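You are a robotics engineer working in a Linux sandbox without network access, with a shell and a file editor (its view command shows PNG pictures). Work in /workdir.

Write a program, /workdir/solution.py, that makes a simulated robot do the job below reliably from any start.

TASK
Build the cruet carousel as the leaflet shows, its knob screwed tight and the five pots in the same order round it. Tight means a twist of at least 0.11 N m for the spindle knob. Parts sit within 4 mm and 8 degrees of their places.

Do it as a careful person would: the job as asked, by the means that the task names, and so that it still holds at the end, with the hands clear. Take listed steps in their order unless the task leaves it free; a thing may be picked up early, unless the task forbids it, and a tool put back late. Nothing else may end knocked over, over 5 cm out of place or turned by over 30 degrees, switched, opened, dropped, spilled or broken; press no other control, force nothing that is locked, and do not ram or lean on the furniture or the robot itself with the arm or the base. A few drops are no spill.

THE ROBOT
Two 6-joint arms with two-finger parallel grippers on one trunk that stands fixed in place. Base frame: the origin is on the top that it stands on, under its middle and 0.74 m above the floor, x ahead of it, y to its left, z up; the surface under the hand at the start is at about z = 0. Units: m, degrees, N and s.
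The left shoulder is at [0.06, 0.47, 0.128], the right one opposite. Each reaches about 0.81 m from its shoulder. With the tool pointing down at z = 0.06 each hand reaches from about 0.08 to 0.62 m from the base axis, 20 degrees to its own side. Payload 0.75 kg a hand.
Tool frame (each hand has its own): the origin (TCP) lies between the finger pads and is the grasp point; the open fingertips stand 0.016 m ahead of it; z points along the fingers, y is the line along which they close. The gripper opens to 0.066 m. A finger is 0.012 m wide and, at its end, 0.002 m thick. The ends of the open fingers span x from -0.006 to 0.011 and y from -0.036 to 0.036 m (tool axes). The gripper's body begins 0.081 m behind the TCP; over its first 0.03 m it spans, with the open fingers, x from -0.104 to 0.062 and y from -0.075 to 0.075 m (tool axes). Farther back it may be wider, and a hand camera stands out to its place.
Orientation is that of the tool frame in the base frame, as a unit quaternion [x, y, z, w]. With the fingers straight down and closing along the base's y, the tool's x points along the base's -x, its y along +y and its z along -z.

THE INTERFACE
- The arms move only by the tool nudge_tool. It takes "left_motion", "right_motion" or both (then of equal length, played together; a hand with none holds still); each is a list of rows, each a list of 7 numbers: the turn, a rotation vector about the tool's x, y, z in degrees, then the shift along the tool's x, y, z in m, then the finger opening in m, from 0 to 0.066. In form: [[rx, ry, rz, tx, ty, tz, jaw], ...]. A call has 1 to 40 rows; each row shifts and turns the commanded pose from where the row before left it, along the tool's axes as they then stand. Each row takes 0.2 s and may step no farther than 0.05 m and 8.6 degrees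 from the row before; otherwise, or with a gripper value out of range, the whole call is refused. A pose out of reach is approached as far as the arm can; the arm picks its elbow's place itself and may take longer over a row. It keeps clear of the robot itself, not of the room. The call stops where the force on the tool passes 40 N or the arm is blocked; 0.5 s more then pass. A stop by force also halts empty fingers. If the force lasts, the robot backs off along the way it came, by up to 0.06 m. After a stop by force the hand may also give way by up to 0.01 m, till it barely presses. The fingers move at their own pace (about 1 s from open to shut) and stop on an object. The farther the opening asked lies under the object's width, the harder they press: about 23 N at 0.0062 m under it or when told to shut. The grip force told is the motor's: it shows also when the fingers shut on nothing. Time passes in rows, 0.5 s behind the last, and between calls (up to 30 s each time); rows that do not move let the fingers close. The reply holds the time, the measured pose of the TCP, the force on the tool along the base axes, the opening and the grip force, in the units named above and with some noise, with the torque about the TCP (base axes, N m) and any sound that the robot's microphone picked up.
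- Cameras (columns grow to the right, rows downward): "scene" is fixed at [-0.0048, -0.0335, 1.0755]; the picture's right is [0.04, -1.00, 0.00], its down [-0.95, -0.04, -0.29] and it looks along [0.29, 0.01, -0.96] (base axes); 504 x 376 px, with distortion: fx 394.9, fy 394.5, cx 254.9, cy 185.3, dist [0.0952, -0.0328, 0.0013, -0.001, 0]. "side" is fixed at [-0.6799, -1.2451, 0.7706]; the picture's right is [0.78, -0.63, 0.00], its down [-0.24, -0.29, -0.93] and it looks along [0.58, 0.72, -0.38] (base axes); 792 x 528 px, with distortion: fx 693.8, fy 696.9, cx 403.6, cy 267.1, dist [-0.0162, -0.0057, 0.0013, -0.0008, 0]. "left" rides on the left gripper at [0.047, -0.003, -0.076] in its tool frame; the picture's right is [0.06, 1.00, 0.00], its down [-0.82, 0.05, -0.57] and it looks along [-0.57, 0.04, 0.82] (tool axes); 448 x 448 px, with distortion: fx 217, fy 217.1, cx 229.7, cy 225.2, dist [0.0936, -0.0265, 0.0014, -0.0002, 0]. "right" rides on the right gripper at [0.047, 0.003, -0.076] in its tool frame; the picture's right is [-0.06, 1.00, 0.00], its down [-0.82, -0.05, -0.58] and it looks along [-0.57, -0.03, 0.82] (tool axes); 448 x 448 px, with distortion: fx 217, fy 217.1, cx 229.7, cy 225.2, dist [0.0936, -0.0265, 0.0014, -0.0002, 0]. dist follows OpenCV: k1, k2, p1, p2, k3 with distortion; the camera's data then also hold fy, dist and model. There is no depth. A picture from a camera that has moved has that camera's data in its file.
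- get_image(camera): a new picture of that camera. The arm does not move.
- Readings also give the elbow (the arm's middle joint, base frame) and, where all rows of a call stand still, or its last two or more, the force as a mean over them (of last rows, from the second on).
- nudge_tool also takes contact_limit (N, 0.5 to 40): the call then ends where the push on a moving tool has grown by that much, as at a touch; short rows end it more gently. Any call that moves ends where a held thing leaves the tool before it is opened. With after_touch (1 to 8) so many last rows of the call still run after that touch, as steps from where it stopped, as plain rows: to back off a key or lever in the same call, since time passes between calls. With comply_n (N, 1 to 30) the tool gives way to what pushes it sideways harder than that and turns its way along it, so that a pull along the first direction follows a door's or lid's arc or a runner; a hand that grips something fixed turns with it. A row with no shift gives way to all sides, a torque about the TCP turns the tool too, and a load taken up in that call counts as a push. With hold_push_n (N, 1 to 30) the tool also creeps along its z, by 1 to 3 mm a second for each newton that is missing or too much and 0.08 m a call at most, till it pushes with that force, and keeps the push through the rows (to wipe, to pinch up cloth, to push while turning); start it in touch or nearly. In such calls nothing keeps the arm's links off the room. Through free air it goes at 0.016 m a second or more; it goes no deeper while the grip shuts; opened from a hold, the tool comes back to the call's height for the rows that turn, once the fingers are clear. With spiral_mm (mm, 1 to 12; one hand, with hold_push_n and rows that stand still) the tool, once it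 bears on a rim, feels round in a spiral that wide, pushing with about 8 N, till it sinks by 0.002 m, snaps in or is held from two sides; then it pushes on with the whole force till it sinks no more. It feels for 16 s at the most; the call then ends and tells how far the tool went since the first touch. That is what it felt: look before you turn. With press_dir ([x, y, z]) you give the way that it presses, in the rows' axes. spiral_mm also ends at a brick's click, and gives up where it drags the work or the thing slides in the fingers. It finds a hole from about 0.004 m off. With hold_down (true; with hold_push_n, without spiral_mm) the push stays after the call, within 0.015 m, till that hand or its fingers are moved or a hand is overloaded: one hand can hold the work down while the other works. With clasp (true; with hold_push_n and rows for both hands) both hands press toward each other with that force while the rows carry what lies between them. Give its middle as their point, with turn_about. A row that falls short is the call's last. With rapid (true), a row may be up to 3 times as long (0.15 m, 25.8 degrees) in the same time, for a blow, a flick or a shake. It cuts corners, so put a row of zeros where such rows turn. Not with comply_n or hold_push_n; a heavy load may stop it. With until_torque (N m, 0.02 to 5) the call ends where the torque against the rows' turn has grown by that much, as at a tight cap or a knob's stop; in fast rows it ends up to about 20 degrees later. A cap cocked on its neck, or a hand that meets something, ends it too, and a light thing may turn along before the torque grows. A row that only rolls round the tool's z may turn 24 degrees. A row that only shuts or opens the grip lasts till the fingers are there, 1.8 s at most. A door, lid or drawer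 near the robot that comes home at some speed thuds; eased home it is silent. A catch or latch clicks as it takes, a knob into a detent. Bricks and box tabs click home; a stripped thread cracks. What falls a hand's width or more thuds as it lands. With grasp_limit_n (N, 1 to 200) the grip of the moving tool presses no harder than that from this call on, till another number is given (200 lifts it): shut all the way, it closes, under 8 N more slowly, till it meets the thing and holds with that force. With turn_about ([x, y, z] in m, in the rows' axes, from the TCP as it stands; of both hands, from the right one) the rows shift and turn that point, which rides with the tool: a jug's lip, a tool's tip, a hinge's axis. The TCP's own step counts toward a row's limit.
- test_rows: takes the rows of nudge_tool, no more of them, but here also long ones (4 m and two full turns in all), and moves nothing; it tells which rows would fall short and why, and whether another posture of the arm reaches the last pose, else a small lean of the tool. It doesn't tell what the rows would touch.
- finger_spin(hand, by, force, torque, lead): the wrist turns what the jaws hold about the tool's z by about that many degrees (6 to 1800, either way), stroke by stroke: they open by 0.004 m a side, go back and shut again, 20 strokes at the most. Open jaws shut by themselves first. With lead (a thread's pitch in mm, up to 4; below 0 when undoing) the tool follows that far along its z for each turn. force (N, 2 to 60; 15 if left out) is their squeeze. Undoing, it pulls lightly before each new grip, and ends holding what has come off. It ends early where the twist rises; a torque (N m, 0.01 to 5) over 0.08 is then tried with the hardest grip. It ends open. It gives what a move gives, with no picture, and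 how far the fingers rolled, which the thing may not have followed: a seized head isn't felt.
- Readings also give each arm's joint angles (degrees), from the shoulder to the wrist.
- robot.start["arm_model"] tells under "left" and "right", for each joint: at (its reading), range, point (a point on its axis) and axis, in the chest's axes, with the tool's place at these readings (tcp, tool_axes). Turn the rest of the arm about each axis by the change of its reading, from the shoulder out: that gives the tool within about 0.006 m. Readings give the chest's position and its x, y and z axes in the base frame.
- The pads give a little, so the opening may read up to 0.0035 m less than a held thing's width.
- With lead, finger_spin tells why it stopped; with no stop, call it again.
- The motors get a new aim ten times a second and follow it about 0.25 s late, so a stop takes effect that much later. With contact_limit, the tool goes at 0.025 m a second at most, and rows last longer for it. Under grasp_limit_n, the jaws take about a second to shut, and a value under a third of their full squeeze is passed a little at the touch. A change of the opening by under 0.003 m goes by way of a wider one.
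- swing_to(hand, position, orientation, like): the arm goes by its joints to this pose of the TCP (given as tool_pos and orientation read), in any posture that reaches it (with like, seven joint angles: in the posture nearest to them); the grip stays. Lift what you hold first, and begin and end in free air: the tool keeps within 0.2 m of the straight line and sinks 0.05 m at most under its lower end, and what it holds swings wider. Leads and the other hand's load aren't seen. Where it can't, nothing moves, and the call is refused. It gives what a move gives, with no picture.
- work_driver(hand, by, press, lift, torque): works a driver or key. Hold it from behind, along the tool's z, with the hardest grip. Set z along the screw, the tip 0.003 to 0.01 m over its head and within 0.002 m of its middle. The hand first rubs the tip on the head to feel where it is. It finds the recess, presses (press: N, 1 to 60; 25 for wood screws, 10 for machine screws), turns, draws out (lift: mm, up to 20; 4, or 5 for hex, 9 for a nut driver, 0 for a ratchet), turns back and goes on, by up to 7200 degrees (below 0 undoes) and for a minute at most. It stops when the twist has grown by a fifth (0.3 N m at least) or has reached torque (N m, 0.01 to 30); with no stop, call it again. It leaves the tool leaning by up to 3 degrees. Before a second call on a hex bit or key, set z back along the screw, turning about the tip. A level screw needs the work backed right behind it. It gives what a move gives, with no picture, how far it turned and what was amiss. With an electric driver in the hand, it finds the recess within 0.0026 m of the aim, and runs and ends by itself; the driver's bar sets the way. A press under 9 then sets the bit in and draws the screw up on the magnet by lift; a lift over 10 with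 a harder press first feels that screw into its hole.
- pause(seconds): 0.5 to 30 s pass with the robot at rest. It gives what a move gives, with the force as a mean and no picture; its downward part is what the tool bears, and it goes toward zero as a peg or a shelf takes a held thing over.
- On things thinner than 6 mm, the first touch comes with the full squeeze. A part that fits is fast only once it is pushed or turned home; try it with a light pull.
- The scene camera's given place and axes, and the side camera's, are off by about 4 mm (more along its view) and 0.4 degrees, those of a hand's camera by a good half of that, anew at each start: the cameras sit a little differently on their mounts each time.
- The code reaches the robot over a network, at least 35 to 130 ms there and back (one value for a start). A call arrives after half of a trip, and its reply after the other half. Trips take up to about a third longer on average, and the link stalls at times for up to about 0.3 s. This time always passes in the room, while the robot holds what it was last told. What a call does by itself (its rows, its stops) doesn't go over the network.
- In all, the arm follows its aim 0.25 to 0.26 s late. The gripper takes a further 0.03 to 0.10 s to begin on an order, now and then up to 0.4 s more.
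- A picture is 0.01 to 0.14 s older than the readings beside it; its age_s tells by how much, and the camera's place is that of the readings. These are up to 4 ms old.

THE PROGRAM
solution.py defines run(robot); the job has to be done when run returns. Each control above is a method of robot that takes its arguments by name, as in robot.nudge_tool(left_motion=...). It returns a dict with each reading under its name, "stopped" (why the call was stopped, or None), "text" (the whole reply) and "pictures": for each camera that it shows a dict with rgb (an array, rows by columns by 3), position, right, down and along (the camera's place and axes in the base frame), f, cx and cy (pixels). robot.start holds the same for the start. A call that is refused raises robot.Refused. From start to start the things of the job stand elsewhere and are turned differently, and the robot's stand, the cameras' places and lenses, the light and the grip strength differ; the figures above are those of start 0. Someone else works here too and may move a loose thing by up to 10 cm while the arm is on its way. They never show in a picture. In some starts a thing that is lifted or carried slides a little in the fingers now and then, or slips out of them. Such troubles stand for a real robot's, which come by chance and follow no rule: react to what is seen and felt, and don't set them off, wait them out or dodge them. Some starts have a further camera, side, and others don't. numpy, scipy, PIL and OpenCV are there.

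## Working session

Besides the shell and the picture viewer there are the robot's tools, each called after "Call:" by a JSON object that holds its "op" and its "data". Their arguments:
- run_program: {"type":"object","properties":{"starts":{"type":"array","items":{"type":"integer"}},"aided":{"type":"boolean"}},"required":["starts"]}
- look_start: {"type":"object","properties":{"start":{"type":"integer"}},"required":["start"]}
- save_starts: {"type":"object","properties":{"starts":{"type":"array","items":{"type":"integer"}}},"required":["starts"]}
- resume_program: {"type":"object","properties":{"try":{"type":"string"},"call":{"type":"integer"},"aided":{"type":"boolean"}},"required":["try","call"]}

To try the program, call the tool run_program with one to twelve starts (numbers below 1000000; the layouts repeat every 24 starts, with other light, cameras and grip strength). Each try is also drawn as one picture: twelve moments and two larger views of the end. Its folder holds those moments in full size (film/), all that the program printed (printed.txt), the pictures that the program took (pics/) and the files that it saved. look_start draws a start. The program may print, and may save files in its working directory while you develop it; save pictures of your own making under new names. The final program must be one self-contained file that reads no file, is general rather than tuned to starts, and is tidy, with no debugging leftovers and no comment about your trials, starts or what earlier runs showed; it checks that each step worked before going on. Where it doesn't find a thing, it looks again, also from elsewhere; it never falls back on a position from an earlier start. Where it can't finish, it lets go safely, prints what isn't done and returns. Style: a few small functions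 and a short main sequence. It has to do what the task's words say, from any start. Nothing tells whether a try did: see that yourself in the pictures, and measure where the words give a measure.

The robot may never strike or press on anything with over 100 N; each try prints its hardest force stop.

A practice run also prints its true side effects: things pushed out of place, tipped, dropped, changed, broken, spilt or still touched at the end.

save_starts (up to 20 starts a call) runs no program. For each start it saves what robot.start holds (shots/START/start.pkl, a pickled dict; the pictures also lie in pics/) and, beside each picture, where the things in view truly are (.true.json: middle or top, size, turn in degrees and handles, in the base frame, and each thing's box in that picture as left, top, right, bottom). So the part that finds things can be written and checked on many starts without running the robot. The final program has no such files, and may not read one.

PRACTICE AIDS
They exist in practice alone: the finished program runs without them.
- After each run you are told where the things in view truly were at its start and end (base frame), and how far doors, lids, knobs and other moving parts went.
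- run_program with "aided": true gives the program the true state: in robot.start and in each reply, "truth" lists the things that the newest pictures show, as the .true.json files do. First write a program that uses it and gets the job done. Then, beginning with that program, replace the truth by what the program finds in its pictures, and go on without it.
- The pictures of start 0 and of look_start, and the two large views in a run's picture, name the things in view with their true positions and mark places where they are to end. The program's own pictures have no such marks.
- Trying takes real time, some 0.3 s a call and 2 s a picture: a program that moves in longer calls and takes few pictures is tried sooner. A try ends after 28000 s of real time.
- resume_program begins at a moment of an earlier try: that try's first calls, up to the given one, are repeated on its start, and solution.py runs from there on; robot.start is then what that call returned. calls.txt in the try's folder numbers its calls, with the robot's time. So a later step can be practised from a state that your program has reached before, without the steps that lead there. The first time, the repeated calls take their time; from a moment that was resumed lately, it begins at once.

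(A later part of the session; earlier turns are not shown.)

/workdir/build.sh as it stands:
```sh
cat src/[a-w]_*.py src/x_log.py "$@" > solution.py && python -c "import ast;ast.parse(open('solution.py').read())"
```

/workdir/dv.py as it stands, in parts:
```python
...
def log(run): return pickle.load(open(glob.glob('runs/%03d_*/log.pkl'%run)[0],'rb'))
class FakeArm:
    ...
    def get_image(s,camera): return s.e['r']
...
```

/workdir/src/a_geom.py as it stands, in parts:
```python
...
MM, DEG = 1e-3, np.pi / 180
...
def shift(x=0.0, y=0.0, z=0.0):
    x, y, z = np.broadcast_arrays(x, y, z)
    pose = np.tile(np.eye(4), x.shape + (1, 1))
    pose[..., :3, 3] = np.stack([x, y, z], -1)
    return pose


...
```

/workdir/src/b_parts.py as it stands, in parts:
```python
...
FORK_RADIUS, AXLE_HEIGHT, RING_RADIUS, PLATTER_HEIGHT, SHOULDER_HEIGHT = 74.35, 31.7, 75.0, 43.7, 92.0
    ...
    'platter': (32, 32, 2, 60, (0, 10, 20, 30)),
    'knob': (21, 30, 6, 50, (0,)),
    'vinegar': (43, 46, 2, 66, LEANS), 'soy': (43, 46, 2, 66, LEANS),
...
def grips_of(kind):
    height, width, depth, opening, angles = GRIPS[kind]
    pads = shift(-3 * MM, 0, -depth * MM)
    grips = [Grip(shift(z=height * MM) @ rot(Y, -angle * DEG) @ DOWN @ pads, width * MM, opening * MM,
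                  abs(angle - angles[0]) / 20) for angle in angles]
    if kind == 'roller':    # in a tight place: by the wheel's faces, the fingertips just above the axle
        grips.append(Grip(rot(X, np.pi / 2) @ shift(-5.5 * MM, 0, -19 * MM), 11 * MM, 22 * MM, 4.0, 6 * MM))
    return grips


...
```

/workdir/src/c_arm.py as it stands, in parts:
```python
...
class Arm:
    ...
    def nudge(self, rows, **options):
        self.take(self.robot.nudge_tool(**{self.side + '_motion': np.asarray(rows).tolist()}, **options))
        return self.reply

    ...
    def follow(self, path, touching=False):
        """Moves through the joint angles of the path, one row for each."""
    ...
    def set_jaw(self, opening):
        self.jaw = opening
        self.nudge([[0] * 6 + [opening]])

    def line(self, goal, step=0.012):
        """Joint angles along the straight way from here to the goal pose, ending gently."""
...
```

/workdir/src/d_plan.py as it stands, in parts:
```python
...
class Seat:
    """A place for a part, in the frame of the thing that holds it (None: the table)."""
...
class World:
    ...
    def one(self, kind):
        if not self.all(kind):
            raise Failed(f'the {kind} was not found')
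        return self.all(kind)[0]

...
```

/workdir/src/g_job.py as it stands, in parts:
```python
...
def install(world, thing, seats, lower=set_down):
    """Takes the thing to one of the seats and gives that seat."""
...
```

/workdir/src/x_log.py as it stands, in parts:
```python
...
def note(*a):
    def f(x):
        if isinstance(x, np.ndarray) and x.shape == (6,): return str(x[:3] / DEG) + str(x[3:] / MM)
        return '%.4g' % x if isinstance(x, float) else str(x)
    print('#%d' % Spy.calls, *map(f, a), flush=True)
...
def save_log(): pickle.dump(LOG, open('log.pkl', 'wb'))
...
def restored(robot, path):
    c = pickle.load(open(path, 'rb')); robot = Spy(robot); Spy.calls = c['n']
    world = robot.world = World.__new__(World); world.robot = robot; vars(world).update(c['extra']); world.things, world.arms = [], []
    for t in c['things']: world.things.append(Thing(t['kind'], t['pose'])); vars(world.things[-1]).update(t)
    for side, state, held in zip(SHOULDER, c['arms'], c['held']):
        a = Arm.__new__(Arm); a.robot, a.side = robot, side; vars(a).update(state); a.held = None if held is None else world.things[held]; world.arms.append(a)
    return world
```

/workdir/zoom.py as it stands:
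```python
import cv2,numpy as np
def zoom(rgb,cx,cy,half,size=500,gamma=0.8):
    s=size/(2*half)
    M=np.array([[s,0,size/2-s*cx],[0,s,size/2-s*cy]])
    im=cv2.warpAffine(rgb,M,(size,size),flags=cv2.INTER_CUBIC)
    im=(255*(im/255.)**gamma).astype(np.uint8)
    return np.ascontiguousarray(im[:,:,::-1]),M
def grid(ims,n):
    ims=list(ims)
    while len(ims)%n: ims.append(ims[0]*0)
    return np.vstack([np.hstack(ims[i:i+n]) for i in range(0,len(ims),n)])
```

```bash
cd /workdir; sed -n '22,200p' runs/012*/printed.txt | cut -c1-220 | head -100; python - <<'E'
from dv import *
L=log(12)
for e in L:
    if e['name']=='finger_spin' or 'spiral_mm' in e['kw']: print(e['n'],{k:v for k,v in e['kw'].items() if 'motion' not in k}); print(e['r']['text'],'\n', [k for k in e['r']])
E
```

```text
#58 choice roller left 8.176 0 0 True
#62 pick error [ 0.14  0.22 -0.46][-0.25 -0.01  0.83]
#63 width 0.0226
#66 fit base 0.752 488 [ 0.11 -0.09 -0.07][-0.66 -1.01  0.68]
#66 held roller off [-0.97 -1.3   0.21] slip in tool [1.45 0.04 1.74] axis 146 146
#67 before trim [-0.18  0.11  0.07][ 0.67 -0.36 -0.32]
#67 hover error [-0.18  0.11  0.07][ 0.67 -0.36 -0.32]
#68 put error [-0.05 -0.17 -0.16][-0.28 -0.41  0.44]
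#72 seated roller [0.45 0.56 0.02] 1
#72 checkpoint 72_roller
#75 choice roller left 8.027 0.006 0 False
#79 pick error [-0.13  0.23  0.05][-1.12  0.18 -1.96]
#80 width 0.0108
#83 held roller off [0. 0. 0.] slip in tool [ 2.13 -1.03  6.29] axis 59.98 62
#84 before trim [ 0.18 -0.23  0.17][ 0.39  0.02 -1.77]
#84 hover error [ 0.18 -0.23  0.17][ 0.39  0.02 -1.77]
#85 put error [0.09 0.02 0.11][-0.17 -0.68 -2.33]
#90 choice roller right 2.721 0 0 True
#94 pick error [-0.29 -0.02  0.38][ 0.21 -0.98  0.  ]
#95 width 0.0219
#97 fit base 0.7398 488 [-0.27  0.01  1.79][-0.27  1.72 -1.14]
#97 held roller off [-1.24  0.42 -0.94] slip in tool [ 1.73 -0.47  0.69] axis -34.38 -35
#98 before trim [ 0.04  0.1  -0.14][-0.89  0.18  0.58]
#98 hover error [ 0.04  0.1  -0.14][-0.89  0.18  0.58]
#99 put error [0.03 0.11 0.44][-0.43 -0.8  -0.62]
#103 seated roller [ 1.34 -1.86  1.13] 1
#103 checkpoint 103_roller
#106 choice roller left 8.327 0 0 True
#110 pick error [-0.02  0.14 -0.01][-0.13 -0.36 -0.08]
#111 width 0.0226
#113 fit base 0.6364 484 [ 0.54 -0.07 -1.76][ 0.26 -0.73  0.59]
#113 held roller off [-0.98 -0.31 -0.34] slip in tool [-0.6  -0.94  0.03] axis 87.65 88
#114 before trim [-0.36 -0.31 -0.02][ 2.11 -2.02  0.53]
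#117 hover error [ 0.15  0.06 -0.26][-0.25 -1.28 -0.08]
#118 put error [ 0.01  0.1  -0.14][-0.41 -0.09 -0.74]
#122 seated roller [0.65 0.26 0.4 ] 0.9998
#122 checkpoint 122_roller
#124 choice roller left 8.915 0 20 True
#128 pick error [-0.02 -0.29 -0.1 ][ 0.59  0.81 -0.46]
#129 width 0.0228
#131 fit base 0.6475 295 [ 0.3  -0.3  -0.62][1.52 0.38 0.35]
#131 held roller off [0.54 0.06 0.  ] slip in tool [-0.34 -3.04  1.09] axis -94.58 -95
#132 before trim [0.2  0.12 0.25][ 0.87  0.03 -3.86]
#132 hover error [0.2  0.12 0.25][ 0.87  0.03 -3.86]
#133 put error [-0.02 -0.21  0.16][ 2.44 -0.48  1.76]
#137 seated roller [ 1.69 -0.7   0.96] 0.9999
#139 MOVED soy [ 66.97 -66.     0.  ]
#141 fit base 0.6561 570 [-0.46  0.19  2.44][-0.1   0.07 -0.49]
#141 checkpoint 141_platter
#143 fit platter 0.9469 621 [-0.33  0.29  0.85][ 1.24  0.73 -5.43]
#143 choice platter right 0.3097 0 0.4405 True
#145 fit platter 0.8975 761 [0.12 0.02 0.06][0.17 1.41 1.42]
#147 pick error [-0.09  0.04  0.21][-0.36  0.1  -0.28]
#148 width 0.0316
#150 held platter 0.6647 507 [0.36 0.16 0.42][-0.09  0.05  0.64]
#151 before trim [-0.01  0.29 -0.02][ 0.68  1.   -0.64]
#154 hover error [-0.1   0.12  0.13][-0.19  0.39 -3.  ]
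#155 touch [-0.39  0.35 -0.16][-0.88 -0.28 -4.72]
#156 t: 369.3 [-0.24 -0.03 -0.29][ -1.4   -0.12 -52.9 ]
#156 end [-0.24 -0.03 -0.29][-1.4  -0.12 -3.9 ]
#161 fit platter 0.9271 631 [-0.13  0.31 11.64][1.88 0.83 1.48]
#161 seated platter [ 0.49  0.58 -2.42] 1
#161 checkpoint 161_knob
#163 choice knob right 0.8298 0 0 True
#167 pick error [-0.04  0.1  -0.06][0.44 0.21 0.66]
#168 width 0.0278
#170 fit platter 0.9734 564 [ 0.06 -0.07  0.05][-0.89 -0.11  0.64]
#170 held knob off [-0.53  0.52 -2.57] slip in tool [-0.67  0.24  1.03] axis 47 0
#171 before trim [ 0.05  0.02 -0.05][-0.27  0.57 -0.86]
#171 hover error [ 0.05  0.02 -0.05][-0.27  0.57 -0.86]
#172 touch [ 0.19 -0.05 -0.05][-0.23  0.69  0.89]
#173 t: 407.8 [ 2.32 -1.5  -0.21][-1.54  1.4  -4.75]
#174 STOPPED finger_spin the arm has no room for the strokes
#174 t: 442.8 [   0.77    2.24 -169.87][-3.67 -4.23 10.11]
#175 [{'name': 'spindle knob', 'centre': [0.289, -0.035, 0.111], 'size': [0.03, 0.03, 0.028], 'yaw': -153.0, 'tilt': 0, 'foot_top_z': [0.097, 0.125]}]
#176 STOPPED finger_spin the arm has no room for the strokes
#176 t: 468.5 [  -0.28    2.17 -164.18][-3.4  -5.86  9.97]
#177 [{'name': 'spindle knob', 'centre': [0.289, -0.035, 0.111], 'size': [0.03, 0.03, 0.028], 'yaw': -157.0, 'tilt': 0, 'foot_top_z': [0.097, 0.125]}]
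#178 STOPPED finger_spin the arm has no room for the strokes
#178 t: 504.9 [  0.69  -1.46 179.87][-4.55 -6.45 14.55]
#179 [{'name': 'spindle knob', 'centre': [0.289, -0.035, 0.111], 'size': [0.03, 0.03, 0.028], 'yaw': 98.0, 'tilt': 0, 'foot_top_z': [0.097, 0.125]}]
#180 t: 570.1 [  1.79  -2.27 178.95][-3.95 -5.13  6.88]
#181 [{'name': 'spindle knob', 'centre': [0.289, -0.035, 0.11], 'size': [0.03, 0.03, 0.028], 'yaw': -119.0, 'tilt': 0, 'foot_top_z': [0.096, 0.124]}]
#182 TROUBLE the right arm does not reach
Traceback (most recent call last):
  File "solution.py", line 1089, in install
    transfer(world, choice.thing, choice, lower if choice.seat in seats else set_down)
    ~~~~~~~~^^^^^^^^^^^^^^^^^^^^^^^^^^^^^^^^^^^^^^^^^^^^^^^^^^^^^^^^^^^^^^^^^^^^^^^^^^
  File "solution.py", line 1075, in transfer
    let_go(arm, min(grip.width + 0.012, WIDE))
    ~~~~~~^^^^^^^^^^^^^^^^^^^^^^^^^^^^^^^^^^^^
  File "solution.py", line 1040, in let_go
    arm.follow(arm.line(arm.tool @ shift(z=-BACK_OFF), 0.02))
               ~~~~~~~~^^^^^^^^^^^^^^^^^^^^^^^^^^^^^^^^^^^^^
  File "solution.py", line 415, in line
    raise Failed(f'the {self.side} arm does not reach')
<run_path>.Failed: the right arm does not reach

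During handling of the above exception, another exception occurred:

156 {'press_dir': [-0.01316935519316575, 0.004526337859414157, 0.9999030354736297], 'hold_push_n': 5, 'spiral_mm': 3}
t: 369.3
left_tool_pos: [0.3106, 0.4645, 0.423]
left_orientation: [0.004, 0.981, -0.023, 0.192]
left_ft_force: [1.3, 0.5, 1.6]
left_mean force: [1.97, -0.14, 1.84]
left_torque: [0.03, 0.03, 0.02]
left_grip_width: 0.0659
left_grasp_force: 0.0
left_joint angles: [-1.2, -23.2, 0.0, 76.2, 3.2, 105.0, -0.2]
left_elbow: [-0.0032, 0.4717, 0.4245]
right_tool_pos: [0.2933, -0.041, 0.0707]
right_orientation: [-0.451, 0.892, 0.002, -0.022]
right_ft_force: [-4.6, -6.7, 9.8]
right_mean force: [0.0, -0.63, 5.68]
right_torque: [-0.16, 0.06, -0.08]
right_grip_width: 0.0302
right_grasp_force: 22.9
right_joint angles: [60.8, 31.4, 0.0, 74.7, 1.6, 76.0, 6.7]
right_elbow: [0.161, -0.2884, 0.3548]
right joints allow a turn about the tool's z of: [160.0, -180.0]
the right tool went since the first touch: [-0.0007, -0.0003, -0.0036]
chest position: [0.0, -0.0002, 0.1278]
chest axes: [[1.0, 0.0, 0.0001], [0.0, 1.0, 0.0], [-0.0001, 0.0, 1.0]] 
 ['stopped', 'text', 't', 'left_tool_pos', 'left_orientation', 'left_ft_force', 'left_mean force', 'left_torque', 'left_grip_width', 'left_grasp_force', 'left_joint angles', 'left_elbow', 'right_tool_pos', 'right_orientation', 'right_ft_force', 'right_mean force', 'right_torque', 'right_grip_width', 'right_grasp_force', 'right_joint angles', 'right_elbow', "right joints allow a turn about the tool's z of", 'the right tool went since the first touch', 'chest position', 'chest axes', 'truth', 'pictures']
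173 {'press_dir': [-0.0005127938932228697, -0.0024172593082218753, 0.9999969469452693], 'hold_push_n': 5, 'spiral_mm': 3}
t: 407.8
left_tool_pos: [0.3098, 0.4645, 0.4235]
left_orientation: [0.004, 0.981, -0.023, 0.193]
left_ft_force: [1.1, -0.4, -0.4]
left_mean force: [0.7, -0.12, 0.54]
left_torque: [0.0, 0.0, -0.02]
left_grip_width: 0.0659
left_grasp_force: 0.0
left_joint angles: [-1.2, -23.4, 0.0, 76.3, 3.2, 105.0, -0.2]
left_elbow: [-0.0074, 0.47, 0.4249]
right_tool_pos: [0.2933, -0.0368, 0.1205]
right_orientation: [-0.537, 0.843, 0.018, 0.0]
right_ft_force: [10.9, 20.2, 10.7]
right_mean force: [1.18, -1.56, 8.58]
right_torque: [-0.4, -0.09, -0.02]
right_grip_width: 0.0271
right_grasp_force: 23.1
right_joint angles: [60.9, 27.7, 0.0, 71.1, 1.9, 80.3, -4.4]
right_elbow: [0.153, -0.3031, 0.3663]
right joints allow a turn about the tool's z of: [180.0, -170.0]
the right tool went since the first touch: [-0.0012, 0.0027, -0.0009]
chest position: [0.0, -0.0002, 0.1278]
chest axes: [[1.0, 0.0, 0.0001], [0.0, 1.0, 0.0], [-0.0001, 0.0, 1.0]] 
 ['stopped', 'text', 't', 'left_tool_pos', 'left_orientation', 'left_ft_force', 'left_mean force', 'left_torque', 'left_grip_width', 'left_grasp_force', 'left_joint angles', 'left_elbow', 'right_tool_pos', 'right_orientation', 'right_ft_force', 'right_mean force', 'right_torque', 'right_grip_width', 'right_grasp_force', 'right_joint angles', 'right_elbow', "right joints allow a turn about the tool's z of", 'the right tool went since the first touch', 'chest position', 'chest axes', 'truth', 'pictures']
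174 {'hand': 'right', 'by': 1080, 'force': 15, 'torque': 0.15, 'lead': 1.0}
t: 442.8
left_tool_pos: [0.3095, 0.4642, 0.4236]
left_orientation: [0.004, 0.981, -0.023, 0.193]
left_ft_force: [0.4, 0.5, 0.3]
left_torque: [0.0, -0.03, 0.01]
left_grip_width: 0.0659
left_grasp_force: 0.0
left_joint angles: [-1.2, -23.5, 0.0, 76.3, 3.2, 105.0, -0.2]
left_elbow: [-0.0074, 0.47, 0.4249]
right_tool_pos: [0.291, -0.0423, 0.1255]
right_orientation: [0.791, 0.611, -0.007, -0.02]
right_ft_force: [-0.1, -1.0, 0.3]
right_torque: [0.16, -0.16, 0.04]
right_grip_width: 0.0288
right_grasp_force: 13.7
right_joint angles: [60.6, 26.8, 0.0, 71.6, 2.4, 81.4, 164.9]
right_elbow: [0.152, -0.3047, 0.3681]
chest position: [0.0, -0.0002, 0.1278]
chest axes: [[1.0, 0.0, 0.0], [0.0, 1.0, 0.0], [0.0, 0.0, 1.0]]
fingers rolled: 163.0
strokes: 5
stopped: the arm has no room for the strokes 
 ['stopped', 'text', 't', 'left_tool_pos', 'left_orientation', 'left_ft_force', 'left_torque', 'left_grip_width', 'left_grasp_force', 'left_joint angles', 'left_elbow', 'right_tool_pos', 'right_orientation', 'right_ft_force', 'right_torque', 'right_grip_width', 'right_grasp_force', 'right_joint angles', 'right_elbow', 'chest position', 'chest axes', 'fingers rolled', 'strokes', 'truth', 'pictures']
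176 {'hand': 'right', 'by': 1080, 'force': 15, 'torque': 0.15, 'lead': 1.0}
t: 468.5
left_tool_pos: [0.3093, 0.4642, 0.4237]
left_orientation: [0.004, 0.981, -0.023, 0.193]
left_ft_force: [-0.4, -0.3, 0.5]
left_torque: [-0.01, -0.01, 0.03]
left_grip_width: 0.0659
left_grasp_force: 0.2
left_joint angles: [-1.2, -23.5, 0.0, 76.3, 3.2, 105.0, -0.2]
left_elbow: [-0.0074, 0.47, 0.4249]
right_tool_pos: [0.2912, -0.0439, 0.1255]
right_orientation: [0.76, 0.649, -0.011, -0.024]
right_ft_force: [-0.8, -0.9, -0.2]
right_torque: [0.25, 0.01, 0.05]
right_grip_width: 0.0288
right_grasp_force: 13.4
right_joint angles: [60.2, 26.9, 0.0, 71.5, 3.1, 81.8, 158.7]
right_elbow: [0.1552, -0.306, 0.3702]
chest position: [0.0, -0.0002, 0.1278]
chest axes: [[1.0, 0.0, 0.0], [0.0, 1.0, 0.0], [0.0, 0.0, 1.0]]
fingers rolled: 3.0
strokes: 3
stopped: the arm has no room for the strokes 
 ['stopped', 'text', 't', 'left_tool_pos', 'left_orientation', 'left_ft_force', 'left_torque', 'left_grip_width', 'left_grasp_force', 'left_joint angles', 'left_elbow', 'right_tool_pos', 'right_orientation', 'right_ft_force', 'right_torque', 'right_grip_width', 'right_grasp_force', 'right_joint angles', 'right_elbow', 'chest position', 'chest axes', 'fingers rolled', 'strokes', 'truth', 'pictures']
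178 {'hand': 'right', 'by': 1080, 'force': 15, 'torque': 0.15, 'lead': 1.0}
t: 504.9
left_tool_pos: [0.3092, 0.4642, 0.4238]
left_orientation: [0.005, 0.981, -0.023, 0.193]
left_ft_force: [0.1, 0.4, -0.1]
left_torque: [0.03, -0.04, -0.05]
left_grip_width: 0.0659
left_grasp_force: 0.0
left_joint angles: [-1.2, -23.5, 0.0, 76.3, 3.2, 105.0, -0.2]
left_elbow: [-0.0074, 0.47, 0.4249]
right_tool_pos: [0.29, -0.0445, 0.1301]
right_orientation: [0.843, 0.538, -0.017, -0.019]
right_ft_force: [-5.0, -7.2, -1.3]
right_torque: [0.21, -0.2, 0.04]
right_grip_width: 0.0288
right_grasp_force: 13.5
right_joint angles: [60.4, 26.9, 0.0, 70.6, 2.8, 83.2, 174.9]
right_elbow: [0.1533, -0.3084, 0.3691]
chest position: [0.0, -0.0002, 0.1278]
chest axes: [[1.0, 0.0, -0.0001], [0.0, 1.0, 0.0], [0.0001, 0.0, 1.0]]
fingers rolled: 102.0
strokes: 4
stopped: the arm has no room for the strokes 
 ['stopped', 'text', 't', 'left_tool_pos', 'left_orientation', 'left_ft_force', 'left_torque', 'left_grip_width', 'left_grasp_force', 'left_joint angles', 'left_elbow', 'right_tool_pos', 'right_orientation', 'right_ft_force', 'right_torque', 'right_grip_width', 'right_grasp_force', 'right_joint angles', 'right_elbow', 'chest position', 'chest axes', 'fingers rolled', 'strokes', 'truth', 'pictures']
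180 {'hand': 'right', 'by': 1080, 'force': 15, 'torque': 0.15, 'lead': 1.0}
t: 570.1
left_tool_pos: [0.3092, 0.4642, 0.4238]
left_orientation: [0.005, 0.981, -0.023, 0.193]
left_ft_force: [0.1, -0.6, -0.9]
left_mean force: [-0.18, -0.04, 0.09]
left_torque: [0.0, -0.02, -0.03]
left_grip_width: 0.0659
left_grasp_force: 0.0
left_joint angles: [-1.2, -23.5, 0.0, 76.3, 3.2, 105.0, -0.3]
left_elbow: [-0.0074, 0.47, 0.4249]
right_tool_pos: [0.2907, -0.0431, 0.1225]
right_orientation: [0.847, 0.531, -0.02, -0.026]
right_ft_force: [0.6, 1.4, 1.6]
right_mean force: [2.03, 3.95, 2.57]
right_torque: [-0.07, 0.05, 0.04]
right_grip_width: 0.0654
right_grasp_force: 0.1
right_joint angles: [60.1, 27.3, 0.0, 71.4, 3.7, 81.9, 175.3]
right_elbow: [0.1548, -0.3042, 0.3675]
chest position: [0.0, -0.0002, 0.1278]
chest axes: [[1.0, 0.0, 0.0], [0.0, 1.0, 0.0], [0.0, 0.0, 1.0]]
fingers rolled: 217.0
strokes: 4 
 ['stopped', 'text', 't', 'left_tool_pos', 'left_orientation', 'left_ft_force', 'left_mean force', 'left_torque', 'left_grip_width', 'left_grasp_force', 'left_joint angles', 'left_elbow', 'right_tool_pos', 'right_orientation', 'right_ft_force', 'right_mean force', 'right_torque', 'right_grip_width', 'right_grasp_force', 'right_joint angles', 'right_elbow', 'chest position', 'chest axes', 'fingers rolled', 'strokes', 'truth', 'pictures']
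```

View /workdir/runs/012_start0/film.png

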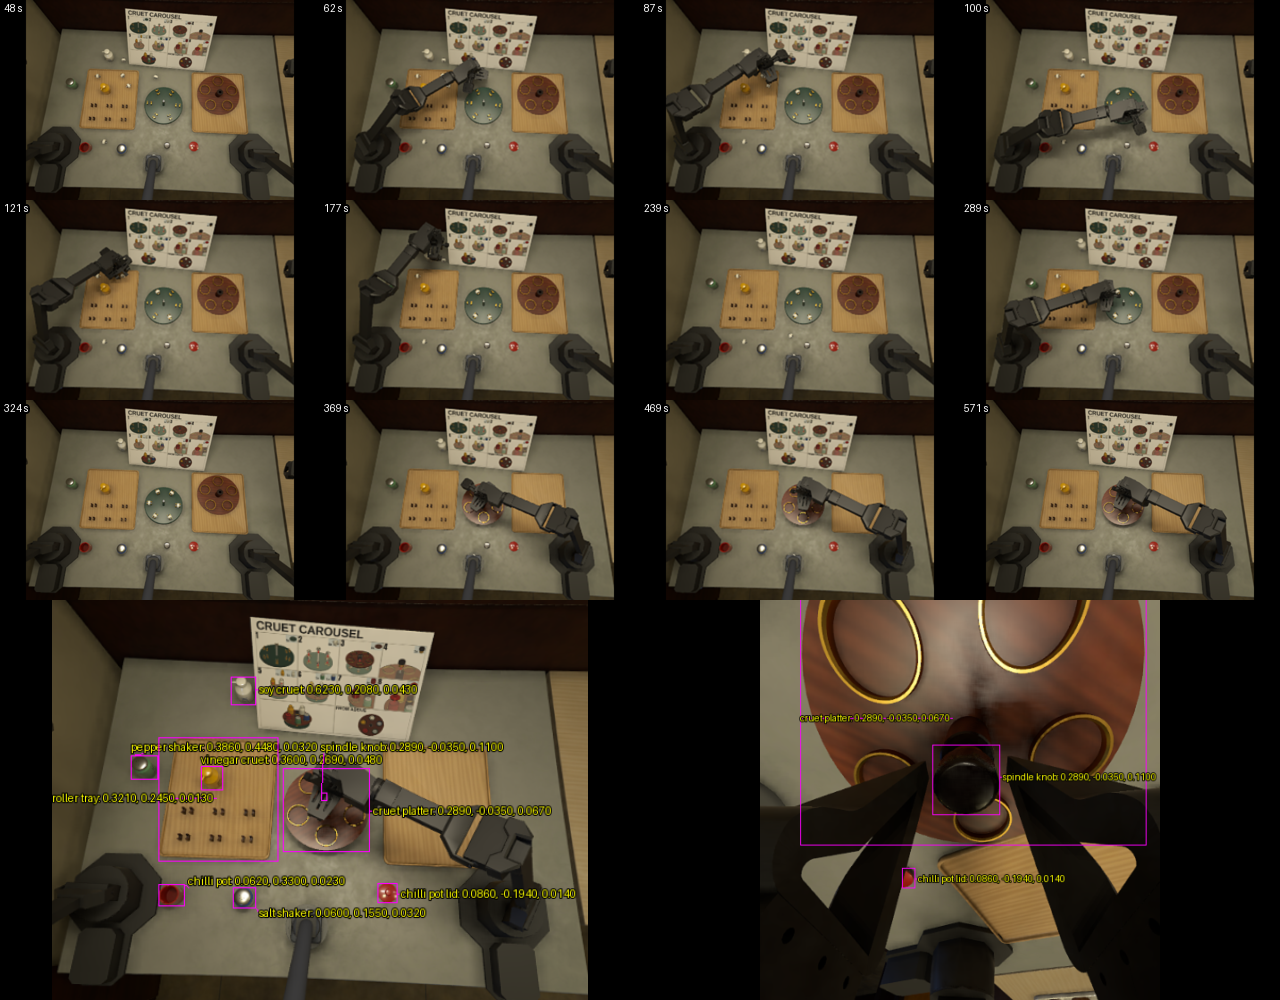

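```bash
cd /workdir && python - <<'E'
s=open('src/b_parts.py').read()
s=s.replace("    pads = shift(-3 * MM, 0, -depth * MM)\n","    pads = shift(0 if kind == 'knob' else -3 * MM, 0, -depth * MM)      # the knob lies on the wrist's axis\n")
s=s.replace("'knob': (21, 30, 6, 50, (0,)),","'knob': (21, 30, 3, 50, (0,)),")
open('src/b_parts.py','w').write(s)
E
cat > m3.py <<'E'
def run(robot):
    try:
        world = restored(robot, '/workdir/runs/012_start0/ckpt_161_knob.pkl')
        base, platter = world.one('base'), world.one('platter')
        install(world, world.one('knob'), [Seat(platter, shift(z=(SHOULDER_HEIGHT - PLATTER_HEIGHT) * MM))], screw)
    except Exception: traceback.print_exc()
    save_log()
def tell(arm, what, goal):
    r = arm.reply; arm.robot.get_image(camera=arm.side); T = {t['name']: t for t in arm.robot.truth}
    k = T.get('spindle knob', {})
    note(what, r['stopped'], 'q5 %.1f' % (arm.read[5] / DEG), 'tq', r[arm.side + '_torque'], 'F', r[arm.side + '_ft_force'], 'w', arm.width, r[arm.side + '_grasp_force'], (arm.tool - goal)[:3, 3] / MM, k.get('foot_top_z'), k.get('yaw'), k.get('centre'), 'plat', T.get('cruet platter', {}).get('yaw'), 'base', T.get('cruet stand base', {}).get('yaw'), r.get('sound'))
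def roll(arm, to, step=20, **kw):
    by = to - arm.read[5] / DEG; n = int(abs(by) / step) + 1
    return arm.nudge([[0, 0, by / n, 0, 0, 0, arm.jaw]] * n, **kw)
def screw(arm, goal):
    goal = shift(z=0.092 + 0.024 - goal[2, 3] - 0.006 + 0.0) @ goal if 0 else goal
    arm.follow(arm.line(shift(z=0.006) @ goal, 0.005), touching=True); tell(arm, 'touch', goal)
    arm.nudge([[0] * 6 + [arm.jaw]] * 4, hold_push_n=4); tell(arm, 'push', goal)
    for i in range(9):
        r = roll(arm, 150, 15, until_torque=0.1); tell(arm, 'stroke', goal)
        if r['stopped']: break
        arm.set_jaw(0.042); roll(arm, -150, 23); arm.set_jaw(0); tell(arm, 'back', goal)
    for i in range(14):
        arm.nudge([[0, 0, 2, 0, 0, 0, 0]]); tell(arm, 'creep', goal)
    arm.set_jaw(0.042); tell(arm, 'open', goal)
    arm.robot.get_image(camera='scene'); note([t for t in arm.robot.truth if 'base' in t['name']])
    raise KeyError
E
sh build.sh src/y_aided.py m3.py
```

```text
(no output)
```

Call:
{"op": "resume_program", "data": {"try": "012_start0", "call": 161, "aided": true}}

```text
start 0: the program ran to its end; ended at 481 s after 83 calls; force stops 0; side effects: none; picture: runs/013_start0/film.png
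truly, at the start (base frame, m): cruet stand base middle [0.29, -0.037, 0.051], turned -93.0 degrees; roller middle [0.093, 0.25, 0.012], turned -102.0 degrees; roller middle [0.448, 0.191, 0.017], turned 45.0 degrees; roller middle [0.44, 0.326, 0.017], turned -90.0 degrees; roller middle [0.391, 0.155, 0.017], turned -55.0 degrees; roller middle [0.544, 0.195, 0.012], turned 6.0 degrees; roller middle [0.45, 0.011, 0.012], turned 167.0 degrees; cruet platter middle [0.361, -0.325, 0.028], turned -90.0 degrees; soy cruet middle [0.556, 0.274, 0.043], turned 97.0 degrees; vinegar cruet middle [0.36, 0.269, 0.048], turned 161.0 degrees; salt shaker middle [0.06, 0.155, 0.032], turned -53.0 degrees; pepper shaker middle [0.386, 0.448, 0.032], turned -172.0 degrees; chilli pot middle [0.062, 0.33, 0.023], turned -141.0 degrees; chilli pot lid middle [0.086, -0.194, 0.014], turned 171.0 degrees; spindle knob middle [0.084, -0.061, 0.014], turned -60.0 degrees; platter tray middle [0.321, -0.325, 0.006], turned -90.0 degrees
truly, at the end (base frame, m): cruet stand base middle [0.291, -0.039, 0.051], turned -95.0 degrees; roller middle [0.23, 0.003, 0.032], turned 145.0 degrees; roller middle [0.285, -0.114, 0.032], turned -95.0 degrees; roller middle [0.224, -0.07, 0.032], turned -155.0 degrees; roller middle [0.352, -0.082, 0.032], turned -35.0 degrees; roller middle [0.359, -0.007, 0.032], turned 25.0 degrees; cruet platter middle [0.292, -0.039, 0.067], turned -58.0 degrees; soy cruet middle [0.623, 0.208, 0.043], turned 95.0 degrees; vinegar cruet middle [0.36, 0.269, 0.048], turned 160.0 degrees; salt shaker middle [0.06, 0.155, 0.032], turned -53.0 degrees; pepper shaker middle [0.386, 0.448, 0.032], turned -172.0 degrees; chilli pot middle [0.062, 0.33, 0.023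], turned -141.0 degrees; chilli pot lid middle [0.086, -0.194, 0.014], turned 171.0 degrees; spindle knob middle [0.291, -0.039, 0.106], turned -50.0 degrees; roller tray middle [0.321, 0.245, 0.013], turned -90.0 degrees; platter tray middle [0.321, -0.325, 0.006], turned -90.0 degrees
-33 [0.291, -0.039, 0.106] plat -56 base -95 None
#225 creep None q5 65.1 tq [0.51, 0.2, 0.22] F [0.0, -3.1, 0.3] w 0.0251 23.1 [ 1.74 -1.46 -3.14] [0.092, 0.12] -35 [0.291, -0.039, 0.106] plat -58 base -95 None
#227 creep None q5 67.7 tq [0.43, 0.19, 0.18] F [0.0, -0.8, -1.0] w 0.0251 23.2 [ 1.74 -1.46 -3.14] [0.092, 0.12] -37 [0.291, -0.039, 0.106] plat -58 base -95 None
#229 creep None q5 69.6 tq [0.47, 0.13, 0.14] F [-0.6, -1.2, -0.5] w 0.0251 22.8 [ 1.74 -1.46 -3.14] [0.092, 0.12] -39 [0.291, -0.039, 0.106] plat -58 base -95 None
#231 creep None q5 71.5 tq [0.42, 0.14, 0.15] F [-0.3, -2.0, 0.4] w 0.0251 23 [ 1.73 -1.59 -3.14] [0.092, 0.12] -41 [0.291, -0.039, 0.106] plat -58 base -95 None
#233 creep None q5 73.4 tq [0.41, 0.13, 0.13] F [0.1, -1.4, 0.2] w 0.0251 22.5 [ 1.73 -1.59 -3.14] [0.092, 0.12] -43 [0.291, -0.039, 0.106] plat -58 base -95 None
#235 creep None q5 75.2 tq [0.16, 0.29, 0.17] F [3.9, 5.1, 2.4] w 0.0251 23.2 [ 1.73 -1.59 -3.14] [0.092, 0.12] -45 [0.291, -0.039, 0.106] plat -58 base -95 None
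#237 creep None q5 77.6 tq [0.11, 0.31, 0.15] F [4.1, 4.8, 3.0] w 0.0251 23.2 [ 1.64 -1.59 -3.14] [0.092, 0.12] -47 [0.291, -0.039, 0.106] plat -58 base -95 None
#239 creep None q5 79.4 tq [0.06, 0.26, 0.16] F [4.2, 5.8, 1.9] w 0.0251 22.8 [ 1.66 -1.65 -3.15] [0.092, 0.12] -49 [0.291, -0.039, 0.106] plat -58 base -95 None
#241 creep None q5 81.2 tq [0.02, 0.27, 0.14] F [1.7, 3.6, 3.0] w 0.0251 23.2 [ 1.63 -1.6  -3.12] [0.092, 0.12] -50 [0.291, -0.039, 0.106] plat -58 base -95 None
#243 open None q5 81.8 tq [0.09, -0.11, 0.03] F [-2.1, -4.6, -1.6] w 0.0422 0 [ 2.2  -1.71 -3.2 ] [0.092, 0.12] -50 [0.291, -0.039, 0.106] plat -58 base -95 None
#244 [{'name': 'cruet stand base', 'centre': [0.291, -0.039, 0.051], 'size': [0.2, 0.2, 0.102], 'yaw': -95.0, 'tilt': 0, 'foot_top_z': [0.0, 0.102]}]
Traceback (most recent call last):
  File "solution.py", line 1224, in run
    install(world, world.one('knob'), [Seat(platter, shift(z=(SHOULDER_HEIGHT - PLATTER_HEIGHT) * MM))], screw)
    ~~~~~~~^^^^^^^^^^^^^^^^^^^^^^^^^^^^^^^^^^^^^^^^^^^^^^^^^^^^^^^^^^^^^^^^^^^^^^^^^^^^^^^^^^^^^^^^^^^^^^^^^^^^
  File "solution.py", line 1089, in install
    transfer(world, choice.thing, choice, lower if choice.seat in seats else set_down)
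    ~~~~~~~~^^^^^^^^^^^^^^^^^^^^^^^^^^^^^^^^^^^^^^^^^^^^^^^^^^^^^^^^^^^^^^^^^^^^^^^^^^
  File "solution.py", line 1074, in transfer
    lower(arm, goal)
    ~~~~~^^^^^^^^^^^
  File "solution.py", line 1246, in screw
    raise KeyError
KeyError
```

```bash
cd /workdir; cut -c1-230 runs/013*/printed.txt | head -44
```

```text
#161 checkpoint 161_knob
#163 choice knob right 1.191 0 0 True
#167 pick error [ 0.16 -0.24  0.38][-1.36  0.28 -0.05]
#168 width 0.0266
#170 fit platter 0.9695 558 [ 0.03 -0.02 -0.64][-1.1  -0.45  0.83]
#170 held knob off [-0.75  0.17 -2.38] slip in tool [-0.96 -0.29  1.74] axis 59.57 0
#171 before trim [-0.02  0.17  0.28][-0.48  0.29 -0.9 ]
#171 hover error [-0.02  0.17  0.28][-0.48  0.29 -0.9 ]
#173 touch None q5 -4.8 tq [-0.02, -0.04, 0.0] F [-0.3, -3.8, 9.1] w 0.0266 22.7 [-0.18 -0.78  6.65] [0.097, 0.125] 7 [0.29, -0.037, 0.111] plat -52 base -93 None
#175 push None q5 -4.8 tq [-0.09, -0.03, 0.05] F [-1.2, -2.4, 7.6] w 0.0266 22.6 [-0.18 -0.78  6.65] [0.097, 0.125] 7 [0.29, -0.037, 0.111] plat -52 base -93 None
#177 stroke None q5 149.6 tq [0.23, -0.02, 0.03] F [-3.4, -7.6, -0.6] w 0.0265 22.8 [0.14 1.93 6.07] [0.097, 0.125] -147 [0.29, -0.037, 0.111] plat -52 base -93 None
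#181 back None q5 -149.3 tq [0.28, -0.03, -0.04] F [-3.1, -7.3, 3.2] w 0.0257 22.6 [0.1  0.23 3.54] [0.097, 0.125] -145 [0.29, -0.037, 0.111] plat -52 base -93 None
#183 stroke None q5 149.0 tq [0.07, 0.11, 0.02] F [1.7, 0.5, 4.7] w 0.0256 22.6 [ 0.39 -0.1   2.52] [0.096, 0.124] -84 [0.29, -0.037, 0.11] plat -52 base -93 None
#187 back None q5 -149.5 tq [0.07, -0.1, -0.07] F [-0.8, -2.3, 3.0] w 0.0252 23.4 [-0.11  0.01  1.5 ] [0.096, 0.124] -81 [0.29, -0.037, 0.11] plat -52 base -93 None
#189 stroke None q5 148.8 tq [0.15, 0.13, 0.03] F [-0.7, -6.2, -0.2] w 0.0251 22.6 [ 0.61 -0.62  0.38] [0.095, 0.123] -20 [0.291, -0.038, 0.109] plat -53 base -93 None
#193 back None q5 -150.0 tq [0.22, -0.07, -0.05] F [-5.9, -12.3, -0.4] w 0.0254 23.2 [-0.79 -0.92  0.27] [0.095, 0.123] -19 [0.291, -0.038, 0.109] plat -53 base -93 None
#195 stroke None q5 149.6 tq [0.19, -0.11, 0.05] F [0.8, -4.5, 2.6] w 0.0251 22.9 [ 1.09 -3.09 -1.14] [0.094, 0.122] 41 [0.291, -0.039, 0.108] plat -54 base -94 None
#199 back None q5 -149.5 tq [0.05, -0.02, -0.07] F [2.4, 0.4, 2.2] w 0.0251 22.4 [ 1.1  -1.08 -0.69] [0.094, 0.122] 45 [0.291, -0.039, 0.108] plat -54 base -94 None
#201 stroke None q5 148.9 tq [-0.26, 0.24, 0.01] F [2.9, 1.4, 1.1] w 0.0253 23.1 [ 0.92 -1.11 -2.11] [0.094, 0.122] 106 [0.291, -0.039, 0.108] plat -54 base -94 None
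#205 back None q5 -149.7 tq [-0.01, 0.0, -0.01] F [2.9, 0.8, 0.9] w 0.0252 22.5 [ 1.11 -1.11 -2.02] [0.094, 0.122] 112 [0.291, -0.039, 0.108] plat -54 base -94 None
#207 stroke None q5 149.0 tq [-0.3, 0.25, 0.06] F [2.2, -0.6, 0.1] w 0.0252 23.1 [ 1.09 -0.71 -2.83] [0.093, 0.121] 174 [0.291, -0.039, 0.107] plat -54 base -94 None
#211 back None q5 -149.5 tq [0.08, 0.03, -0.04] F [2.0, -1.8, 0.8] w 0.0251 23.2 [ 0.33 -1.49 -2.61] [0.093, 0.121] 179 [0.291, -0.039, 0.107] plat -54 base -94 None
#212 STOPPED nudge_tool stopped in row 15 (right hand): the torque grew by the amount asked; the commanded pose is now the measured one
#213 stroke stopped in row 15 (right hand): the torque grew by the amount asked; the commanded pose is now the measured one q5 55.0 tq [-0.08, -0.08, -0.08] F [0.7, 0.2, 0.5] w 0.0251 23.3 [ 1.73 -1.37 -3.15] [0.092, 0.12] -24 [0.
#215 creep None q5 55.8 tq [0.28, 0.09, 0.08] F [-1.1, -1.7, 0.3] w 0.0251 22.9 [ 1.73 -1.37 -3.15] [0.092, 0.12] -25 [0.291, -0.039, 0.106] plat -54 base -95 None
#217 creep None q5 57.6 tq [0.39, 0.15, 0.11] F [-0.9, -2.4, 0.6] w 0.0251 23 [ 1.74 -1.37 -3.14] [0.092, 0.12] -27 [0.291, -0.039, 0.106] plat -54 base -95 None
#219 creep None q5 59.5 tq [0.46, -0.13, 0.13] F [-4.5, -7.3, 0.3] w 0.0251 23.2 [ 1.73 -1.37 -3.15] [0.092, 0.12] -29 [0.291, -0.039, 0.106] plat -54 base -95 None
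#221 creep None q5 61.5 tq [0.43, 0.18, 0.15] F [0.1, -2.2, -0.6] w 0.0251 23.2 [ 1.73 -1.46 -3.16] [0.092, 0.12] -31 [0.291, -0.039, 0.106] plat -55 base -95 None
#223 creep None q5 63.6 tq [0.54, 0.15, 0.1] F [-0.1, -2.6, -0.1] w 0.0251 23.5 [ 1.74 -1.46 -3.14] [0.092, 0.12] -33 [0.291, -0.039, 0.106] plat -56 base -95 None
#225 creep None q5 65.1 tq [0.51, 0.2, 0.22] F [0.0, -3.1, 0.3] w 0.0251 23.1 [ 1.74 -1.46 -3.14] [0.092, 0.12] -35 [0.291, -0.039, 0.106] plat -58 base -95 None
#227 creep None q5 67.7 tq [0.43, 0.19, 0.18] F [0.0, -0.8, -1.0] w 0.0251 23.2 [ 1.74 -1.46 -3.14] [0.092, 0.12] -37 [0.291, -0.039, 0.106] plat -58 base -95 None
#229 creep None q5 69.6 tq [0.47, 0.13, 0.14] F [-0.6, -1.2, -0.5] w 0.0251 22.8 [ 1.74 -1.46 -3.14] [0.092, 0.12] -39 [0.291, -0.039, 0.106] plat -58 base -95 None
#231 creep None q5 71.5 tq [0.42, 0.14, 0.15] F [-0.3, -2.0, 0.4] w 0.0251 23 [ 1.73 -1.59 -3.14] [0.092, 0.12] -41 [0.291, -0.039, 0.106] plat -58 base -95 None
#233 creep None q5 73.4 tq [0.41, 0.13, 0.13] F [0.1, -1.4, 0.2] w 0.0251 22.5 [ 1.73 -1.59 -3.14] [0.092, 0.12] -43 [0.291, -0.039, 0.106] plat -58 base -95 None
#235 creep None q5 75.2 tq [0.16, 0.29, 0.17] F [3.9, 5.1, 2.4] w 0.0251 23.2 [ 1.73 -1.59 -3.14] [0.092, 0.12] -45 [0.291, -0.039, 0.106] plat -58 base -95 None
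#237 creep None q5 77.6 tq [0.11, 0.31, 0.15] F [4.1, 4.8, 3.0] w 0.0251 23.2 [ 1.64 -1.59 -3.14] [0.092, 0.12] -47 [0.291, -0.039, 0.106] plat -58 base -95 None
#239 creep None q5 79.4 tq [0.06, 0.26, 0.16] F [4.2, 5.8, 1.9] w 0.0251 22.8 [ 1.66 -1.65 -3.15] [0.092, 0.12] -49 [0.291, -0.039, 0.106] plat -58 base -95 None
#241 creep None q5 81.2 tq [0.02, 0.27, 0.14] F [1.7, 3.6, 3.0] w 0.0251 23.2 [ 1.63 -1.6  -3.12] [0.092, 0.12] -50 [0.291, -0.039, 0.106] plat -58 base -95 None
#243 open None q5 81.8 tq [0.09, -0.11, 0.03] F [-2.1, -4.6, -1.6] w 0.0422 0 [ 2.2  -1.71 -3.2 ] [0.092, 0.12] -50 [0.291, -0.039, 0.106] plat -58 base -95 None
#244 [{'name': 'cruet stand base', 'centre': [0.291, -0.039, 0.051], 'size': [0.2, 0.2, 0.102], 'yaw': -95.0, 'tilt': 0, 'foot_top_z': [0.0, 0.102]}]
Traceback (most recent call last):
  File "solution.py", line 1224, in run
    install(world, world.one('knob'), [Seat(platter, shift(z=(SHOULDER_HEIGHT - PLATTER_HEIGHT) * MM))], screw)
    ~~~~~~~^^^^^^^^^^^^^^^^^^^^^^^^^^^^^^^^^^^^^^^^^^^^^^^^^^^^^^^^^^^^^^^^^^^^^^^^^^^^^^^^^^^^^^^^^^^^^^^^^^^^
```

```bash
cd /workdir && python - <<'E'
from dv import *
L=log(13)
ks=set()
for e in L:
    ks|=set(e['r'])
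print(ks)
for e in L:
    if e['n'] in (212,224,242): print(e['r']['text'][-700:])
s=open('m3.py').read()
a=s.index('def screw')
s=s[:a]+'''def screw(arm, goal):
    arm.follow(arm.line(shift(z=0.006) @ goal, 0.005), touching=True)
    for i in range(9):
        r = roll(arm, 150, 23 if i < 6 else 12, until_torque=0.1)
        if r['stopped']: break
        arm.set_jaw(0.042); roll(arm, -150, 23); arm.set_jaw(0)
    tell(arm, 'stopped', goal)
    arm.set_jaw(0.042); roll(arm, -150, 23); arm.set_jaw(0); tell(arm, 'back', goal)
    for i in range(22):
        step = 4 if i < 10 else 12
        t = [arm.nudge([[0, 0, step / 4, 0, 0, 0, 0]])['right_torque'][2] for _ in range(4 if i < 10 else 0)] or [arm.nudge([[0, 0, step / 4, 0, 0, 0, 0]] * 2)['right_torque'][2] for _ in range(2)]
        tell(arm, 'creep %.3f' % np.mean(t), goal)
    arm.set_jaw(0.042); tell(arm, 'open', goal)
    raise KeyError
'''
s=s.replace("r.get('sound'))","[v for k,v in r.items() if 'sound' in k or 'hear' in k])")
open('m3.py','w').write(s)
E
sh build.sh src/y_aided.py m3.py
```

```text
{'right_orientation', 't', 'left_orientation', 'stopped', 'right_elbow', 'right_mean force', 'right_tool_pos', 'left_mean force', 'left_grasp_force', 'right_torque', 'pictures', 'right_joint angles', 'left_grip_width', 'truth', 'right_ft_force', 'chest position', 'left_ft_force', 'left_elbow', 'stopped in row 15 (right hand)', 'left_joint angles', 'taken', "right joints allow a turn about the tool's z of", 'left_tool_pos', 'right_grasp_force', 'left_torque', 'text', 'chest axes', 'right_grip_width'}
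_force: 0.0
left_joint angles: [-1.1, -23.7, 0.0, 76.4, 3.1, 104.8, -0.2]
left_elbow: [-0.0054, 0.4702, 0.4286]
right_tool_pos: [0.294, -0.0451, 0.1089]
right_orientation: [-0.044, 0.999, -0.011, -0.026]
right_ft_force: [0.7, 0.2, 0.5]
right_torque: [-0.08, -0.08, -0.08]
right_grip_width: 0.0251
right_grasp_force: 23.3
right_joint angles: [60.4, 29.4, 0.0, 70.6, 1.9, 82.7, 55.0]
right_elbow: [0.1565, -0.2967, 0.3629]
right joints allow a turn about the tool's z of: [120.0, -230.0]
chest position: [0.0, -0.0002, 0.1278]
chest axes: [[1.0, 0.0, 0.0], [0.0, 1.0, 0.0], [0.0, 0.0, 1.0]]
stopped in row 15 (right hand): the torque grew by the amount asked; the commanded pose is now the measured one
 -0.022, 0.196]
left_ft_force: [-0.1, -0.7, 0.1]
left_torque: [0.02, -0.01, 0.03]
left_grip_width: 0.0658
left_grasp_force: 0.0
left_joint angles: [-1.1, -23.7, 0.0, 76.4, 3.1, 104.8, -0.2]
left_elbow: [-0.0054, 0.4702, 0.4286]
right_tool_pos: [0.294, -0.0452, 0.1089]
right_orientation: [0.043, 0.999, -0.014, -0.024]
right_ft_force: [0.0, -3.1, 0.3]
right_torque: [0.51, 0.2, 0.22]
right_grip_width: 0.0251
right_grasp_force: 23.1
right_joint angles: [60.4, 29.4, 0.0, 70.6, 1.8, 82.7, 65.1]
right_elbow: [0.1565, -0.2967, 0.3629]
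right joints allow a turn about the tool's z of: [100.0, -240.0]
chest position: [0.0, -0.0002, 0.1278]
chest axes: [[1.0, 0.0, 0.0], [0.0, 1.0, 0.0], [0.0, 0.0, 1.0]]
, 0.19]
left_torque: [-0.02, 0.0, 0.04]
left_grip_width: 0.0658
left_grasp_force: 0.0
left_joint angles: [-1.1, -23.7, 0.0, 76.4, 3.1, 104.8, -0.2]
left_elbow: [-0.0054, 0.4702, 0.4286]
right_tool_pos: [0.2945, -0.0454, 0.1088]
right_orientation: [0.188, 0.982, -0.018, -0.022]
right_ft_force: [-2.1, -4.6, -1.6]
right_mean force: [-1.56, -1.93, 0.08]
right_torque: [0.09, -0.11, 0.03]
right_grip_width: 0.0422
right_grasp_force: 0.0
right_joint angles: [60.4, 29.3, 0.0, 70.6, 1.8, 82.8, 81.8]
right_elbow: [0.1565, -0.2967, 0.3629]
right joints allow a turn about the tool's z of: [90.0, -250.0]
chest position: [0.0, -0.0002, 0.1278]
chest axes: [[1.0, 0.0, 0.0], [0.0, 1.0, 0.0], [0.0, 0.0, 1.0]]
```

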